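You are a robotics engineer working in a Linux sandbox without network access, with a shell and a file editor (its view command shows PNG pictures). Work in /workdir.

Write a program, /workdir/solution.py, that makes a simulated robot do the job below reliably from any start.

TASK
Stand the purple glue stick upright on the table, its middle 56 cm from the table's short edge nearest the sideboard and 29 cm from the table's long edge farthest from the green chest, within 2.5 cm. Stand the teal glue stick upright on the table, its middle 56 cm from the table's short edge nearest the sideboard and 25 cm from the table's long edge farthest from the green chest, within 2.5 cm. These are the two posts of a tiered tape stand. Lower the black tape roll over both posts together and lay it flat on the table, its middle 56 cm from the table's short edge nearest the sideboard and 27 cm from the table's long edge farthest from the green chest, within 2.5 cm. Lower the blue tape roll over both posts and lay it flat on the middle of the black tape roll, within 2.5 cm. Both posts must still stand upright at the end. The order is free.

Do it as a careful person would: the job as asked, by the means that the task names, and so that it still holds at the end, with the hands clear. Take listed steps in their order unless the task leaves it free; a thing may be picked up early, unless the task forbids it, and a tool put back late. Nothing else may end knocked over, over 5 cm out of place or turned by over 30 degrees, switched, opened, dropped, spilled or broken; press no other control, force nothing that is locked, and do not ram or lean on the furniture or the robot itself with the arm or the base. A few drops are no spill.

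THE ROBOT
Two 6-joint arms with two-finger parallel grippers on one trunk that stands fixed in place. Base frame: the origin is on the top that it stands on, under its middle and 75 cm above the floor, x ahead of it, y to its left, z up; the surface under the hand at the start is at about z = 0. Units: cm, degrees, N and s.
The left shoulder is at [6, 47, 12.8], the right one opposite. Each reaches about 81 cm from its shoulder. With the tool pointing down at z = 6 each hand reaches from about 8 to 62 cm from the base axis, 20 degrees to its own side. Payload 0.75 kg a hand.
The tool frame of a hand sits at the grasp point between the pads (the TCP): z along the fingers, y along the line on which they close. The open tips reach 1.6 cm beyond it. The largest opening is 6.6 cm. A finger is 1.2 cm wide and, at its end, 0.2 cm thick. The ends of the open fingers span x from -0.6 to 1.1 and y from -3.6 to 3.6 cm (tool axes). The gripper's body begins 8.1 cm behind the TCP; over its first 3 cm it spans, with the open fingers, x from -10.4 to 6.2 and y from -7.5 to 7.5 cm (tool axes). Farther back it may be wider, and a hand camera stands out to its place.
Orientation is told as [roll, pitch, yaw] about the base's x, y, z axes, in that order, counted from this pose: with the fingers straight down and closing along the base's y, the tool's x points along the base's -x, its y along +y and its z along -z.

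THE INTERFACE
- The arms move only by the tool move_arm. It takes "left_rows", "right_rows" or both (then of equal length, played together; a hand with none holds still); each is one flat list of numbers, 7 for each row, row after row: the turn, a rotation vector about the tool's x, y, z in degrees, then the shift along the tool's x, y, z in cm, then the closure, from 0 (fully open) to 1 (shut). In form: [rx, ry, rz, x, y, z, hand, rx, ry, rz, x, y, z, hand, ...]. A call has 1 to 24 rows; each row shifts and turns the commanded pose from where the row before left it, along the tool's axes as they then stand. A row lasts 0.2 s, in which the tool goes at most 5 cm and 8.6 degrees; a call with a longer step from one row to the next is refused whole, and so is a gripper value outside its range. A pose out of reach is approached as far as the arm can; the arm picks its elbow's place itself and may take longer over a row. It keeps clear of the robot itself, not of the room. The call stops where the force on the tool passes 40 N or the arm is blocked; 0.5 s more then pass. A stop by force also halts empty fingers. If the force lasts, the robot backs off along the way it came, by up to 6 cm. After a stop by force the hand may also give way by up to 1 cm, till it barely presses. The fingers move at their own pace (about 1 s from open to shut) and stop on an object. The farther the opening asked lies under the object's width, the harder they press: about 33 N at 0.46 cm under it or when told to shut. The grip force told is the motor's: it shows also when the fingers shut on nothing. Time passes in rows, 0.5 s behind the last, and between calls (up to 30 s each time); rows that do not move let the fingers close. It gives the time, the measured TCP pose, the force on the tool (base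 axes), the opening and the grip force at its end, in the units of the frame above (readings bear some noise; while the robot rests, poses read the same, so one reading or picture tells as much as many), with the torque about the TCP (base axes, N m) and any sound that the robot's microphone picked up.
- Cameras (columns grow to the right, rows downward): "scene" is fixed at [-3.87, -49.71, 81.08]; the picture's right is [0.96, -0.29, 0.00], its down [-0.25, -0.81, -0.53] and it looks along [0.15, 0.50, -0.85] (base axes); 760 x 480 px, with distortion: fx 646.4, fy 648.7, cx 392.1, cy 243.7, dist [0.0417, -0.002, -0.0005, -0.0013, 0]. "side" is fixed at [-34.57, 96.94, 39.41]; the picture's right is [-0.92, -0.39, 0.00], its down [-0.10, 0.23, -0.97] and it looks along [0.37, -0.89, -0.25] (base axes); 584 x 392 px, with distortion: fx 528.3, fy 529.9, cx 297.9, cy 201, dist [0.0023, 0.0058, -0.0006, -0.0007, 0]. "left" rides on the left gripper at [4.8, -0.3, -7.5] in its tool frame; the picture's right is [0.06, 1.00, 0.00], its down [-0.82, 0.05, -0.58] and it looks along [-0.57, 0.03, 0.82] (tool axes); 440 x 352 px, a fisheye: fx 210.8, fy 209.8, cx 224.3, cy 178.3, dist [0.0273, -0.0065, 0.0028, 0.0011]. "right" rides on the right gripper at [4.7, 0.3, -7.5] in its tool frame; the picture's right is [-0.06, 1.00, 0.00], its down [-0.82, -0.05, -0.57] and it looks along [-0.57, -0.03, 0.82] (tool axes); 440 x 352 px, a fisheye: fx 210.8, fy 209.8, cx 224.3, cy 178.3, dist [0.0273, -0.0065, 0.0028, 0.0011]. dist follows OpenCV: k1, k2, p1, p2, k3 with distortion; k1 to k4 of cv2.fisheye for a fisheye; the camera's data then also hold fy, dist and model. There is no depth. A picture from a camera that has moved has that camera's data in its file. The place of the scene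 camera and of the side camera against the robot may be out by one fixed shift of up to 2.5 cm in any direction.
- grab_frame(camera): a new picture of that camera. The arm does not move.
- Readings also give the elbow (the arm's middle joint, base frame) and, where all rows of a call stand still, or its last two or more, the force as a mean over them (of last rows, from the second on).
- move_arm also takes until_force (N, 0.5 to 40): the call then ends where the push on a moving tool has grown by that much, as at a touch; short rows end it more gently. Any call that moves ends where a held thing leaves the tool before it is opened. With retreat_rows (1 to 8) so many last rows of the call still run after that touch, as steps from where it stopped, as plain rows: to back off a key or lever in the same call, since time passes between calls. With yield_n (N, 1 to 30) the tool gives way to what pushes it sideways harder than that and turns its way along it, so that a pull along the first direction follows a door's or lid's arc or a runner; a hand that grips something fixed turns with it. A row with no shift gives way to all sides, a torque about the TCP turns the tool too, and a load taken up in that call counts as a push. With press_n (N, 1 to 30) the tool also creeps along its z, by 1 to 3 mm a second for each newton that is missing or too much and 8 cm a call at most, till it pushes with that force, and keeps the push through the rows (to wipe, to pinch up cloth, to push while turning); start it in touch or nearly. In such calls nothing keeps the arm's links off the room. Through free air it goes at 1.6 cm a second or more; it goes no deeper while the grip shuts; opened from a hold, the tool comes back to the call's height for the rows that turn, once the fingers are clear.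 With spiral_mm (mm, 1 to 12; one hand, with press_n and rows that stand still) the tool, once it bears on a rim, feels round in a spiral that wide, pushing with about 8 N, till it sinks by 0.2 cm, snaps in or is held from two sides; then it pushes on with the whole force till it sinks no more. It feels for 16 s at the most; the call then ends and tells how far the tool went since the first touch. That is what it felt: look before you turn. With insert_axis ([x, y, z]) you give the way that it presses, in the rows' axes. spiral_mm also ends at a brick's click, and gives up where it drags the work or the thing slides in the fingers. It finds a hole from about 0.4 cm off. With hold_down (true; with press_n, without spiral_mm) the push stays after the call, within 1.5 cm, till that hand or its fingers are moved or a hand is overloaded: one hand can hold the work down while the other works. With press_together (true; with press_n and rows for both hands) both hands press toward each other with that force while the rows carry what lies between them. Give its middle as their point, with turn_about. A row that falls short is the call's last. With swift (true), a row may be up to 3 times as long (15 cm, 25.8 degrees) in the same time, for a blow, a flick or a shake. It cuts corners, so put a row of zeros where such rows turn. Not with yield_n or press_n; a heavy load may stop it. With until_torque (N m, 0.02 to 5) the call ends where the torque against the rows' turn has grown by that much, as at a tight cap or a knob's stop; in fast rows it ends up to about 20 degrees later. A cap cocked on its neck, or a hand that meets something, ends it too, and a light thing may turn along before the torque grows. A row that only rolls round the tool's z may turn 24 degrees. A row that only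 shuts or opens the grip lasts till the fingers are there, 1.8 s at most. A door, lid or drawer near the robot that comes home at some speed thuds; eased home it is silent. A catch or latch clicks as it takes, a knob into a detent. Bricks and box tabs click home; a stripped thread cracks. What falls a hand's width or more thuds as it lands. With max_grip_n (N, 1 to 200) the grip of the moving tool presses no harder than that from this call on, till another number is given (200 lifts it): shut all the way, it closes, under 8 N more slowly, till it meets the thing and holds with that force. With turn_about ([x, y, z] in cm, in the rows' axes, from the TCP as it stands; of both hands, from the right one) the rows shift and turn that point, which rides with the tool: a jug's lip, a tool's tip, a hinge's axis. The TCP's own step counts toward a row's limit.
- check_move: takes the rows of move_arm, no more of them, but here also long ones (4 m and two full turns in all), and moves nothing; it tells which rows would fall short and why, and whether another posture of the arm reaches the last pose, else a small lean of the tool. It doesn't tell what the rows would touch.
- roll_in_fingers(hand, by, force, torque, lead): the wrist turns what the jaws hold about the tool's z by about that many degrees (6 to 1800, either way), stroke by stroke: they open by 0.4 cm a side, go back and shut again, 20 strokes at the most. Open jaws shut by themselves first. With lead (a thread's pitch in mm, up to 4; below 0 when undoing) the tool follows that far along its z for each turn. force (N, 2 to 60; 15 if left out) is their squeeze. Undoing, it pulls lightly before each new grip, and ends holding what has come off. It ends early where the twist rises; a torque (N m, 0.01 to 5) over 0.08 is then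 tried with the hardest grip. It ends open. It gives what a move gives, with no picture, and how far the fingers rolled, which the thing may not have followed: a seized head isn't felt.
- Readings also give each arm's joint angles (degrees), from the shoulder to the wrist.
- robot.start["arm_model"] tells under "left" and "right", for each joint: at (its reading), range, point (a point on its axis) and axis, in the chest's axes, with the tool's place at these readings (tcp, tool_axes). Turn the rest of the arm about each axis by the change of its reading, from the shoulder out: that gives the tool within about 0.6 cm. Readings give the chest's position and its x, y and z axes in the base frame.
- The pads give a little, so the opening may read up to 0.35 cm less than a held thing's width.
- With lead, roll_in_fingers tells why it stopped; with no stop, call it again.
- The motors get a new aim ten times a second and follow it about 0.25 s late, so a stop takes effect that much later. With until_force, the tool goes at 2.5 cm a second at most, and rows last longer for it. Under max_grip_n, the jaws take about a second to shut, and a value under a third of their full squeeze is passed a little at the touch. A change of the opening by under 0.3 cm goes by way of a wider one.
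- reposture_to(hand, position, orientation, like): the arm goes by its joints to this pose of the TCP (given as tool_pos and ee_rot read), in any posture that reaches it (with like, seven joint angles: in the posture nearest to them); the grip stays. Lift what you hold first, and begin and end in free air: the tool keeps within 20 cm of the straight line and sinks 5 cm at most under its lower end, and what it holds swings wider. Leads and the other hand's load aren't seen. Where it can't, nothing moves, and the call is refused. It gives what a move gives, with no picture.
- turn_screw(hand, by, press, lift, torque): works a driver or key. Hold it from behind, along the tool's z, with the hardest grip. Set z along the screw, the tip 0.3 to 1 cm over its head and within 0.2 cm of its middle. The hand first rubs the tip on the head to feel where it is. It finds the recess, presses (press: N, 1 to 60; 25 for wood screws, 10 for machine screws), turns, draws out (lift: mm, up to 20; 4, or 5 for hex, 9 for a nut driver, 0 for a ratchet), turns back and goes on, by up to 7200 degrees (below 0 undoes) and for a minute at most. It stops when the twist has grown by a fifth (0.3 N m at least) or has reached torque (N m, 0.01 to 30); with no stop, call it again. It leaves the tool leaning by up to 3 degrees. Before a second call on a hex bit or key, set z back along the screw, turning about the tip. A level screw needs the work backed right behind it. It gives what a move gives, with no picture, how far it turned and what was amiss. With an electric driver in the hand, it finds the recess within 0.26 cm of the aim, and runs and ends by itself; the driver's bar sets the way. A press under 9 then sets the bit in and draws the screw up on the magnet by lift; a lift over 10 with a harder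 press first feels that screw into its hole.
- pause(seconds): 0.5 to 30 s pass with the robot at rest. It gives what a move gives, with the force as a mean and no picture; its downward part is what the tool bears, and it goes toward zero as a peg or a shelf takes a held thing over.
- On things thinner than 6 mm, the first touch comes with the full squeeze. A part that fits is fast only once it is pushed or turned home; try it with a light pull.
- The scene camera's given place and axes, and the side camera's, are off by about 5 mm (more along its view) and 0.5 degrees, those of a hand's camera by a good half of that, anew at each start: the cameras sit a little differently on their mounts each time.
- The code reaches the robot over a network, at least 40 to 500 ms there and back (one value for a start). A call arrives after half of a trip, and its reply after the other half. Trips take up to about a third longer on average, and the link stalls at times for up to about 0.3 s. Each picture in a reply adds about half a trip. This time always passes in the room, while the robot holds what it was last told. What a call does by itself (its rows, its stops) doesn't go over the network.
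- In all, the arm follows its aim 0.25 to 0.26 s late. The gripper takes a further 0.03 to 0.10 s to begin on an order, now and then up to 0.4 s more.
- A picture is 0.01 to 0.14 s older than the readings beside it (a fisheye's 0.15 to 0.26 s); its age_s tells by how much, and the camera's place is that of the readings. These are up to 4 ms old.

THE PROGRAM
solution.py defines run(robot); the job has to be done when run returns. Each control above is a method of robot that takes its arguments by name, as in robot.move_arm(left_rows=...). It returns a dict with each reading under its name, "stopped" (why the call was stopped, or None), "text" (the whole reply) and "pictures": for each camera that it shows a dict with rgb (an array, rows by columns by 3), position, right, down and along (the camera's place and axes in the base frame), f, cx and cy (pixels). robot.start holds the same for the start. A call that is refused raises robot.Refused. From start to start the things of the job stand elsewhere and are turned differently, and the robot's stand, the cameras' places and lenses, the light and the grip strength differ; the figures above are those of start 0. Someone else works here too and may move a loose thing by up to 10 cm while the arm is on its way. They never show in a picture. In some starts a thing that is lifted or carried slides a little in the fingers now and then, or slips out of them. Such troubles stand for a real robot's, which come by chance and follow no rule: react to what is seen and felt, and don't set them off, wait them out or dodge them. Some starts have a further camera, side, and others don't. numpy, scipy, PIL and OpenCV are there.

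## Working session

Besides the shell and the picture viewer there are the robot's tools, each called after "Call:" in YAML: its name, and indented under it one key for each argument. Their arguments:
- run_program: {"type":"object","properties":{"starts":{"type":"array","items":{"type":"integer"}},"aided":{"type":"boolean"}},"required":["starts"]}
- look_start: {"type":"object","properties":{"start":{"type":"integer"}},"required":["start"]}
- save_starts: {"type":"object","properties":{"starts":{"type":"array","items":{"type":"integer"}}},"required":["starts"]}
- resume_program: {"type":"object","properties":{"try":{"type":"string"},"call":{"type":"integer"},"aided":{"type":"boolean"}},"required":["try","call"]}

Start 0 reads:
time_s: 0.0
left_tool_pos: [35.37, 2.11, 19.67]
left_ee_rot: [0.7, 0.5, 0.0]
left_force: [-1.7, 2.8, -1.3]
left_torque: [-0.02, -0.03, 0.02]
left_grip_width: 6.61
left_gripper_force: 0.1
left_joint angles: [56.8, 46.6, 0.0, 22.8, 0.0, 111.5, 56.7]
left_elbow: [20.15, 25.23, 29.37]
right_tool_pos: [27.19, -22.7, 30.66]
right_ee_rot: [-0.4, 0.3, 0.1]
right_force: [0.0, 1.8, -0.6]
right_torque: [0.0, -0.03, 0.01]
right_grip_width: 6.59
right_gripper_force: 0.0
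right_joint angles: [48.9, -4.9, 0.0, 80.6, 0.0, 104.9, 48.7]
right_elbow: [8.12, -44.53, 43.01]
chest position: [0.01, -0.01, 12.8]
chest axes: [[1.0, 0.0004, 0.0], [-0.0004, 1.0, 0.0], [0.0, 0.0, 1.0]]
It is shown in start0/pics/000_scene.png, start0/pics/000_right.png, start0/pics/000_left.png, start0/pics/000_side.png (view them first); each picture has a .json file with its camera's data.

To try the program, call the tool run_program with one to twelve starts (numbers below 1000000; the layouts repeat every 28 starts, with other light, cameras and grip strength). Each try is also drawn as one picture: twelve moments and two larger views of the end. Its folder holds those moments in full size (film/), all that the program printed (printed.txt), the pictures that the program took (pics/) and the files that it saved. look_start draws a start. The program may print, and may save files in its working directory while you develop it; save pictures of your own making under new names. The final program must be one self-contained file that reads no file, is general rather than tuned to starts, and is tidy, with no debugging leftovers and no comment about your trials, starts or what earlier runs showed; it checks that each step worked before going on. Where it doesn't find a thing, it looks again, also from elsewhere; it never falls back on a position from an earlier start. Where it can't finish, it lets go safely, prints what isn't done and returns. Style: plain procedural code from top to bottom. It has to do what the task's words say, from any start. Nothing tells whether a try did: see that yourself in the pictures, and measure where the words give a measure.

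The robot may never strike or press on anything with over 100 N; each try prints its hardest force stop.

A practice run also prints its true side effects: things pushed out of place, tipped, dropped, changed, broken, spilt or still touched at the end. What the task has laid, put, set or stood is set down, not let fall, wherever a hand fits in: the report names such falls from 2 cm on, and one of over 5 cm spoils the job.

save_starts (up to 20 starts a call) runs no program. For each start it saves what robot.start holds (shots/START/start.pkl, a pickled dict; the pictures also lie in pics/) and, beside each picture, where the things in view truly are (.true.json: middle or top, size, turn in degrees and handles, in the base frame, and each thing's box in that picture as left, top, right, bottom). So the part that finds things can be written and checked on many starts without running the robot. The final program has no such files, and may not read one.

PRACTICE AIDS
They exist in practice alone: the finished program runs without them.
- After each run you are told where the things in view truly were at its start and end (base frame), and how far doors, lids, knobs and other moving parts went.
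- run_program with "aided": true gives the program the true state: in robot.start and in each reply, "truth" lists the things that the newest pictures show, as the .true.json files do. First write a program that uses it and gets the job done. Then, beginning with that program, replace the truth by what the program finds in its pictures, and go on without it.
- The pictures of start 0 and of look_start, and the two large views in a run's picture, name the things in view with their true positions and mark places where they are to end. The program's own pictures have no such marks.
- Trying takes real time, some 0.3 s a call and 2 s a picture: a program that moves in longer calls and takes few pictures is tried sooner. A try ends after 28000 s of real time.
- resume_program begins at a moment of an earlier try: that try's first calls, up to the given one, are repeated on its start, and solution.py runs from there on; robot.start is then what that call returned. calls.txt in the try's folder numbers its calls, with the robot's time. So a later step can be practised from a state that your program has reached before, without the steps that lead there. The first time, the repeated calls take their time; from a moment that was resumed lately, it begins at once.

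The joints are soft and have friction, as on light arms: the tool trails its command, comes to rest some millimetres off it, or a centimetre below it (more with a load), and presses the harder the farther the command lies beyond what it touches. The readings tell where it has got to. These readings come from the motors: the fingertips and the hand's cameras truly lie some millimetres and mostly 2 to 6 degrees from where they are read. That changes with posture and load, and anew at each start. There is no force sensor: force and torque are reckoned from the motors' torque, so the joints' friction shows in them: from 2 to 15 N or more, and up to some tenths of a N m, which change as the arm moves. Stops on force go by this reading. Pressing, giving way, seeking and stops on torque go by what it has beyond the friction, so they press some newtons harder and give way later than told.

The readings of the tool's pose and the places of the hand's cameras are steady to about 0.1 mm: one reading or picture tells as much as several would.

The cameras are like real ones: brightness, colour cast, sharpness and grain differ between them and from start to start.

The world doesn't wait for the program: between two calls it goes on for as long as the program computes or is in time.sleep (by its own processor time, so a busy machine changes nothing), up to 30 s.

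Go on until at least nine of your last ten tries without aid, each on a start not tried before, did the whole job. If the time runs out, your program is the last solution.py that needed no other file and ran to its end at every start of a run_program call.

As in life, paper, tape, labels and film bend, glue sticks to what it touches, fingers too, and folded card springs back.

```bash
cd /workdir; ls -laR . | head -60; for f in start0/pics/*.json; do echo $f; cat $f; echo; done; nproc; python3 -V
```

```text
.:
total 16
drwxr-xr-x  4 agent agent 4096 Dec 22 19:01 .
drwxr-xr-x 22 root  root  4096 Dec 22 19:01 ..
drwxr-xr-x  2 agent agent 4096 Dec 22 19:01 pics
drwxr-xr-x  3 agent agent 4096 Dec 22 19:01 start0

./pics:
total 8
drwxr-xr-x 2 agent agent 4096 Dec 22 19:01 .
drwxr-xr-x 4 agent agent 4096 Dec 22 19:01 ..

./start0:
total 12
drwxr-xr-x 3 agent agent 4096 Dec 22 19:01 .
drwxr-xr-x 4 agent agent 4096 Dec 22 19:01 ..
drwxr-xr-x 2 agent agent 4096 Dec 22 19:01 pics

./start0/pics:
total 1384
drwxr-xr-x 2 agent agent   4096 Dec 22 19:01 .
drwxr-xr-x 3 agent agent   4096 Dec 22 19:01 ..
-rw-r--r-- 1 agent agent    269 Jan  1  1970 000_left.json
-rw-r--r-- 1 agent agent 245626 Jan  1  1970 000_left.png
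-rw-r--r-- 1 agent agent    272 Jan  1  1970 000_right.json
-rw-r--r-- 1 agent agent 254777 Jan  1  1970 000_right.png
-rw-r--r-- 1 agent agent    274 Jan  1  1970 000_scene.json
-rw-r--r-- 1 agent agent 554231 Jan  1  1970 000_scene.png
-rw-r--r-- 1 agent agent    275 Jan  1  1970 000_side.json
-rw-r--r-- 1 agent agent 330624 Jan  1  1970 000_side.png
start0/pics/000_left.json
{"position": [30.78, 1.79, 27.29], "right": [-0.0586, 0.9982, 0.0143], "down": [0.8215, 0.0401, 0.5687], "along": [0.567, 0.0451, -0.8225], "f": 210.8, "cx": 224.3, "cy": 178.3, "fy": 209.8, "dist": [0.0273, -0.0065, 0.0028, 0.0011], "model": "fisheye", "age_s": 0.199}
start0/pics/000_right.json
{"position": [22.46, -22.33, 38.14], "right": [0.0572, 0.9983, -0.0065], "down": [0.82, -0.0434, 0.5707], "along": [0.5695, -0.0379, -0.8211], "f": 210.8, "cx": 224.3, "cy": 178.3, "fy": 209.8, "dist": [0.0273, -0.0065, 0.0028, 0.0011], "model": "fisheye", "age_s": 0.171}
start0/pics/000_scene.json
{"position": [-3.87, -49.71, 81.08], "right": [0.9568, -0.2909, 0.0], "down": [-0.2474, -0.8139, -0.5257], "along": [0.1529, 0.503, -0.8506], "f": 646.4, "cx": 392.1, "cy": 243.7, "fy": 648.7, "dist": [0.0417, -0.002, -0.0005, -0.0013, 0], "model": "radial", "age_s": 0.037}
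start0/pics/000_side.json
{"position": [-34.57, 96.94, 39.41], "right": [-0.9227, -0.3854, 0.0], "down": [-0.095, 0.2275, -0.9691], "along": [0.3735, -0.8943, -0.2465], "f": 528.3, "cx": 297.9, "cy": 201.0, "fy": 529.9, "dist": [0.0023, 0.0058, -0.0006, -0.0007, 0], "model": "radial", "age_s": 0.045}
2
Python 3.13.15
```

View /workdir/start0/pics/000_scene.png

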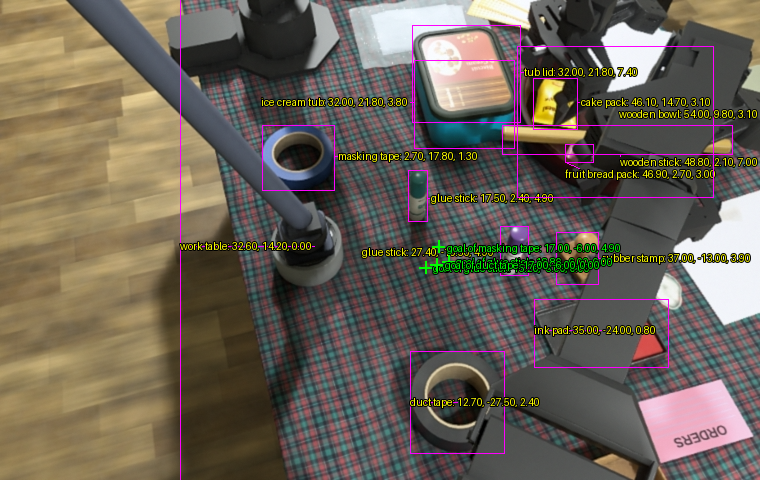

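View /workdir/start0/pics/000_right.png

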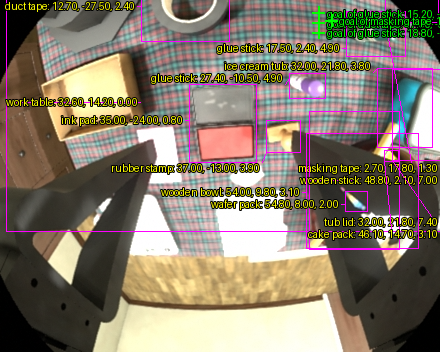

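View /workdir/start0/pics/000_left.png

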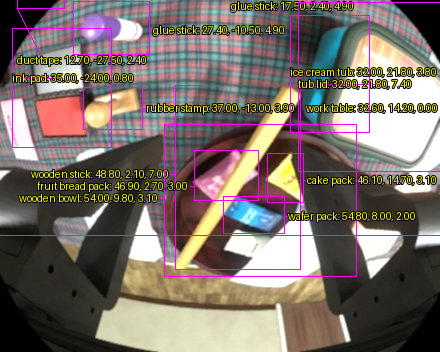

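View /workdir/start0/pics/000_side.png

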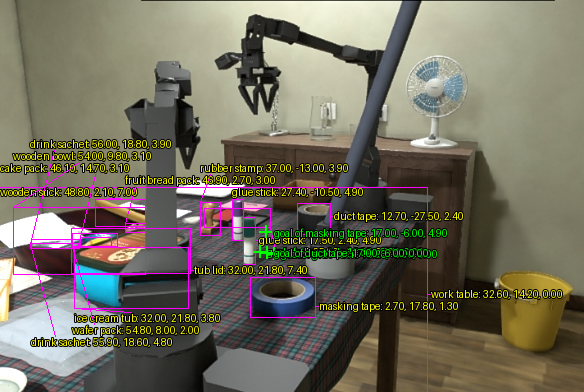

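Call:
save_starts:
  starts: [0,1,2,3,4,5,6,7,8,9,10,11,12,13,14,15,16,17,18,19]

```text
shots/0: start.pkl, pics/000_scene.true.json, pics/000_right.true.json, pics/000_left.true.json, pics/000_side.true.json
shots/1: start.pkl, pics/000_scene.true.json, pics/000_right.true.json, pics/000_left.true.json, pics/000_side.true.json
shots/2: start.pkl, pics/000_scene.true.json, pics/000_right.true.json, pics/000_left.true.json, pics/000_side.true.json
shots/3: start.pkl, pics/000_scene.true.json, pics/000_right.true.json, pics/000_left.true.json, pics/000_side.true.json
shots/4: start.pkl, pics/000_scene.true.json, pics/000_right.true.json, pics/000_left.true.json, pics/000_side.true.json
shots/5: start.pkl, pics/000_scene.true.json, pics/000_right.true.json, pics/000_left.true.json, pics/000_side.true.json
shots/6: start.pkl, pics/000_scene.true.json, pics/000_right.true.json, pics/000_left.true.json, pics/000_side.true.json
shots/7: start.pkl, pics/000_scene.true.json, pics/000_right.true.json, pics/000_left.true.json, pics/000_side.true.json
shots/8: start.pkl, pics/000_scene.true.json, pics/000_right.true.json, pics/000_left.true.json, pics/000_side.true.json
shots/9: start.pkl, pics/000_scene.true.json, pics/000_right.true.json, pics/000_left.true.json, pics/000_side.true.json
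shots/10: start.pkl, pics/000_scene.true.json, pics/000_right.true.json, pics/000_left.true.json, pics/000_side.true.json
shots/11: start.pkl, pics/000_scene.true.json, pics/000_right.true.json, pics/000_left.true.json, pics/000_side.true.json
shots/12: start.pkl, pics/000_scene.true.json, pics/000_right.true.json, pics/000_left.true.json, pics/000_side.true.json
shots/13: start.pkl, pics/000_scene.true.json, pics/000_right.true.json, pics/000_left.true.json, pics/000_side.true.json
shots/14: start.pkl, pics/000_scene.true.json, pics/000_right.true.json, pics/000_left.true.json, pics/000_side.true.json
shots/15: start.pkl, pics/000_scene.true.json, pics/000_right.true.json, pics/000_left.true.json, pics/000_side.true.json
shots/16: start.pkl, pics/000_scene.true.json, pics/000_right.true.json, pics/000_left.true.json, pics/000_side.true.json
shots/17: start.pkl, pics/000_scene.true.json, pics/000_right.true.json, pics/000_left.true.json, pics/000_side.true.json
shots/18: start.pkl, pics/000_scene.true.json, pics/000_right.true.json, pics/000_left.true.json, pics/000_side.true.json
shots/19: start.pkl, pics/000_scene.true.json, pics/000_right.true.json, pics/000_left.true.json, pics/000_side.true.json
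```

Call:
save_starts:
  starts: [20,21,22,23,24,25,26,27,28,29,30,31,32,33,34,35,36,37,38,39]

```text
shots/20: start.pkl, pics/000_scene.true.json, pics/000_right.true.json, pics/000_left.true.json, pics/000_side.true.json
shots/21: start.pkl, pics/000_scene.true.json, pics/000_right.true.json, pics/000_left.true.json, pics/000_side.true.json
shots/22: start.pkl, pics/000_scene.true.json, pics/000_right.true.json, pics/000_left.true.json, pics/000_side.true.json
shots/23: start.pkl, pics/000_scene.true.json, pics/000_right.true.json, pics/000_left.true.json, pics/000_side.true.json
shots/24: start.pkl, pics/000_scene.true.json, pics/000_right.true.json, pics/000_left.true.json, pics/000_side.true.json
shots/25: start.pkl, pics/000_scene.true.json, pics/000_right.true.json, pics/000_left.true.json, pics/000_side.true.json
shots/26: start.pkl, pics/000_scene.true.json, pics/000_right.true.json, pics/000_left.true.json, pics/000_side.true.json
shots/27: start.pkl, pics/000_scene.true.json, pics/000_right.true.json, pics/000_left.true.json, pics/000_side.true.json
shots/28: start.pkl, pics/000_scene.true.json, pics/000_right.true.json, pics/000_left.true.json, pics/000_side.true.json
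shots/29: start.pkl, pics/000_scene.true.json, pics/000_right.true.json, pics/000_left.true.json, pics/000_side.true.json
shots/30: start.pkl, pics/000_scene.true.json, pics/000_right.true.json, pics/000_left.true.json, pics/000_side.true.json
shots/31: start.pkl, pics/000_scene.true.json, pics/000_right.true.json, pics/000_left.true.json, pics/000_side.true.json
shots/32: start.pkl, pics/000_scene.true.json, pics/000_right.true.json, pics/000_left.true.json, pics/000_side.true.json
shots/33: start.pkl, pics/000_scene.true.json, pics/000_right.true.json, pics/000_left.true.json, pics/000_side.true.json
shots/34: start.pkl, pics/000_scene.true.json, pics/000_right.true.json, pics/000_left.true.json, pics/000_side.true.json
shots/35: start.pkl, pics/000_scene.true.json, pics/000_right.true.json, pics/000_left.true.json, pics/000_side.true.json
shots/36: start.pkl, pics/000_scene.true.json, pics/000_right.true.json, pics/000_left.true.json, pics/000_side.true.json
shots/37: start.pkl, pics/000_scene.true.json, pics/000_right.true.json, pics/000_left.true.json, pics/000_side.true.json
shots/38: start.pkl, pics/000_scene.true.json, pics/000_right.true.json, pics/000_left.true.json, pics/000_side.true.json
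shots/39: start.pkl, pics/000_scene.true.json, pics/000_right.true.json, pics/000_left.true.json, pics/000_side.true.json
```

```bash
cd /workdir; ls shots/0 shots/0/pics; cat shots/0/pics/000_scene.true.json; echo; python3 -c "
import pickle
d=pickle.load(open('shots/0/start.pkl','rb'))
for k,v in d.items():
    if k=='pictures':
        for c,p in v.items(): print(c,{a:(b.shape if a=='rgb' else b) for a,b in p.items()})
    else: print(k,':',v)
"; pip list 2>/dev/null
```

```text
shots/0:
pics
start.pkl

shots/0/pics:
000_left.json
000_left.png
000_left.true.json
000_right.json
000_right.png
000_right.true.json
000_scene.json
000_scene.png
000_scene.true.json
000_side.json
000_side.png
000_side.true.json
{"time_s": 0.0, "things": [{"name": "glue stick", "centre": [27.4, -10.5, 4.9], "size": [2.5, 2.4, 9.7], "yaw": -53.0, "tilt": 0, "foot_top_z": [0.0, 9.7], "box": [500, 226, 528, 275]}, {"name": "work table", "top": [32.6, 14.2, 0.0], "size": [148.3, 81.2], "yaw": 90.0, "box": [180, -7, 787, 494]}, {"name": "glue stick", "centre": [17.5, 2.4, 4.9], "size": [2.5, 2.4, 9.7], "yaw": 29.0, "tilt": 0, "foot_top_z": [0.0, 9.7], "box": [408, 170, 427, 221]}, {"name": "duct tape", "centre": [12.7, -27.5, 2.4], "size": [11.5, 11.5, 4.8], "yaw": -147.0, "tilt": 0, "foot_top_z": [0.0, 4.8], "box": [410, 351, 504, 453]}, {"name": "masking tape", "centre": [2.7, 17.8, 1.3], "size": [11.2, 11.2, 2.5], "yaw": -69.0, "tilt": 0, "foot_top_z": [0.0, 2.5], "box": [262, 125, 334, 190]}, {"name": "wooden stick", "centre": [48.8, 2.1, 7.0], "size": [34.0, 1.9, 1.7], "yaw": 158.0, "tilt": 0, "foot_top_z": [6.1, 7.8], "box": [502, 125, 732, 154]}, {"name": "fruit bread pack", "centre": [46.9, 2.7, 3.0], "size": [5.0, 8.0, 3.9], "yaw": -135.0, "tilt": 0, "foot_top_z": [1.0, 4.9], "box": [565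, 144, 593, 162]}, {"name": "rubber stamp", "centre": [37.0, -13.0, 3.9], "size": [6.2, 3.2, 7.8], "yaw": 100.0, "tilt": 0, "foot_top_z": [0.0, 7.8], "handles": [[37.0, -13.0, 6.1]], "box": [556, 232, 598, 284]}, {"name": "tub lid", "centre": [32.0, 21.8, 7.4], "size": [19.4, 14.4, 1.2], "yaw": 83.0, "tilt": 0, "foot_top_z": [6.9, 8.0], "box": [412, 25, 520, 122]}, {"name": "cake pack", "centre": [46.1, 14.7, 3.1], "size": [7.0, 10.0, 4.1], "yaw": 150.0, "tilt": 0, "foot_top_z": [1.0, 5.1], "box": [533, 78, 577, 129]}, {"name": "ice cream tub", "centre": [32.0, 21.8, 3.8], "size": [18.6, 13.6, 7.6], "yaw": 83.0, "tilt": 0, "foot_top_z": [0.0, 7.6], "box": [414, 60, 514, 148]}, {"name": "wooden bowl", "centre": [54.0, 9.8, 3.1], "size": [32.0, 32.0, 6.1], "yaw": 90.0, "tilt": 0, "foot_top_z": [0.0, 6.1], "box": [517, 46, 713, 197]}, {"name": "wafer pack", "centre": [54.8, 8.0, 2.0], "size": [4.5, 10.0, 1.9], "yaw": 155.0, "tilt": 0, "foot_top_z": [1.0, 2.9]}, {"name": "drink sachet", "centre": [55.9, 18.6, 4.8], "size": [6.2, 8.5, 0.8], "yaw": 89.0, "tilt": 0, "foot_top_z": [4.3, 5.2]}, {"name": "drink sachet", "centre": [56.0, 18.8, 3.9], "size": [6.2, 8.5, 0.8], "yaw": 86.0, "tilt": 0, "foot_top_z": [3.5, 4.4]}, {"name": "ink pad", "centre": [35.0, -24.0, 0.8], "size": [11.0, 14.4, 1.6], "yaw": 90.0, "tilt": 0, "foot_top_z": [0.0, 1.6], "box": [534, 299, 668, 367]}]}
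stopped : None
text : time_s: 0.0
left_tool_pos: [35.37, 2.11, 19.67]
left_ee_rot: [0.7, 0.5, 0.0]
left_force: [-1.7, 2.8, -1.3]
left_torque: [-0.02, -0.03, 0.02]
left_grip_width: 6.61
left_gripper_force: 0.1
left_joint angles: [56.8, 46.6, 0.0, 22.8, 0.0, 111.5, 56.7]
left_elbow: [20.15, 25.23, 29.37]
right_tool_pos: [27.19, -22.7, 30.66]
right_ee_rot: [-0.4, 0.3, 0.1]
right_force: [0.0, 1.8, -0.6]
right_torque: [0.0, -0.03, 0.01]
right_grip_width: 6.59
right_gripper_force: 0.0
right_joint angles: [48.9, -4.9, 0.0, 80.6, 0.0, 104.9, 48.7]
right_elbow: [8.12, -44.53, 43.01]
chest position: [0.01, -0.01, 12.8]
chest axes: [[1.0, 0.0004, 0.0], [-0.0004, 1.0, 0.0], [0.0, 0.0, 1.0]]
time_s : 0.0
left_tool_pos : [35.37, 2.11, 19.67]
left_ee_rot : [0.7, 0.5, 0.0]
left_force : [-1.7, 2.8, -1.3]
left_torque : [-0.02, -0.03, 0.02]
left_grip_width : 6.61
left_gripper_force : 0.1
left_joint angles : [56.8, 46.6, 0.0, 22.8, 0.0, 111.5, 56.7]
left_elbow : [20.15, 25.23, 29.37]
right_tool_pos : [27.19, -22.7, 30.66]
right_ee_rot : [-0.4, 0.3, 0.1]
right_force : [0.0, 1.8, -0.6]
right_torque : [0.0, -0.03, 0.01]
right_grip_width : 6.59
right_gripper_force : 0.0
right_joint angles : [48.9, -4.9, 0.0, 80.6, 0.0, 104.9, 48.7]
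right_elbow : [8.12, -44.53, 43.01]
chest position : [0.01, -0.01, 12.8]
chest axes : [[1.0, 0.0004, 0.0], [-0.0004, 1.0, 0.0], [0.0, 0.0, 1.0]]
scene {'position': array([ -3.87, -49.71,  81.08]), 'right': array([ 0.9568, -0.2909,  0.    ]), 'down': array([-0.2474, -0.8139, -0.5257]), 'along': array([ 0.1529,  0.503 , -0.8506]), 'f': 646.4, 'cx': 392.1, 'cy': 243.7, 'fy': 648.7, 'dist': array([ 0.0417, -0.002 , -0.0005, -0.0013,  0.    ]), 'model': 'radial', 'age_s': 0.037, 'rgb': (480, 760, 3)}
right {'position': array([ 22.46, -22.33,  38.14]), 'right': array([ 0.0572,  0.9983, -0.0065]), 'down': array([ 0.82  , -0.0434,  0.5707]), 'along': array([ 0.5695, -0.0379, -0.8211]), 'f': 210.8, 'cx': 224.3, 'cy': 178.3, 'fy': 209.8, 'dist': array([ 0.0273, -0.0065,  0.0028,  0.0011]), 'model': 'fisheye', 'age_s': 0.171, 'rgb': (352, 440, 3)}
left {'position': array([30.78,  1.79, 27.29]), 'right': array([-0.0586,  0.9982,  0.0143]), 'down': array([0.8215, 0.0401, 0.5687]), 'along': array([ 0.567 ,  0.0451, -0.8225]), 'f': 210.8, 'cx': 224.3, 'cy': 178.3, 'fy': 209.8, 'dist': array([ 0.0273, -0.0065,  0.0028,  0.0011]), 'model': 'fisheye', 'age_s': 0.199, 'rgb': (352, 440, 3)}
side {'position': array([-34.57,  96.94,  39.41]), 'right': array([-0.9227, -0.3854,  0.    ]), 'down': array([-0.095 ,  0.2275, -0.9691]), 'along': array([ 0.3735, -0.8943, -0.2465]), 'f': 528.3, 'cx': 297.9, 'cy': 201.0, 'fy': 529.9, 'dist': array([ 0.0023,  0.0058, -0.0006, -0.0007,  0.    ]), 'model': 'radial', 'age_s': 0.045, 'rgb': (392, 584, 3)}
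arm_model : {'left': {'at': [56.81, 46.57, 0.0, 22.83, 0.03, 111.47, 56.7], 'range': [[-175.0, 175.0], [-104.0, 70.0], [0.0, 0.0], [2.0, 178.0], [-175.0, 175.0], [-105.0, 126.0], [-175.0, 175.0]], 'point': [[6.0, 47.0, -4.8], [6.0, 47.0, 0.0], [6.0, 47.0, 0.0], [20.17, 25.34, 16.3], [30.42, 9.67, 23.34], [35.54, 1.84, 26.86], [35.45, 1.97, 16.38]], 'axis': [[0.0, 0.0, -1.0], [0.8369, 0.5474, 0.0], [0.0, 0.0, 0.0], [0.8369, 0.5474, 0.0], [-0.5124, 0.7834, -0.3518], [0.837, 0.5473, -0.0005], [0.0087, -0.0124, 0.9999]], 'slides': [False, False, False, False, False, False, False], 'tcp': [35.37, 2.09, 6.88], 'tool_axes': [[-1.0, 0.0012, 0.0079], [0.0013, 0.9999, 0.0124], [-0.0079, 0.0124, -0.9999]]}, 'right': {'at': [48.91, -4.92, 0.0, 80.59, -0.01, 104.89, 48.74], 'range': [[-175.0, 175.0], [-104.0, 70.0], [0.0, 0.0], [2.0, 178.0], [-175.0, 175.0], [-105.0, 126.0], [-175.0, 175.0]], 'point': [[6.0, -47.0, -4.8], [6.0, -47.0, 0.0], [6.0, -47.0, 0.0], [8.21, -44.47, 30.4], [20.94, -29.86, 35.35], [27.31, -22.56, 37.83], [27.25, -22.64, 27.36]], 'axis': [[0.0, 0.0, 1.0], [-0.7537, 0.6572, 0.0], [0.0, 0.0, 0.0], [-0.7537, 0.6572, 0.0], [0.6368, 0.7302, 0.2475], [-0.7536, 0.6573, -0.0003], [-0.0062, -0.0075, -1.0]], 'slides': [False, False, False, False, False, False, False], 'tcp': [27.2, -22.71, 17.86], 'tool_axes': [[-1.0, -0.0021, 0.0054], [-0.0022, 1.0, -0.0075], [-0.0054, -0.0075, -1.0]]}}
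```

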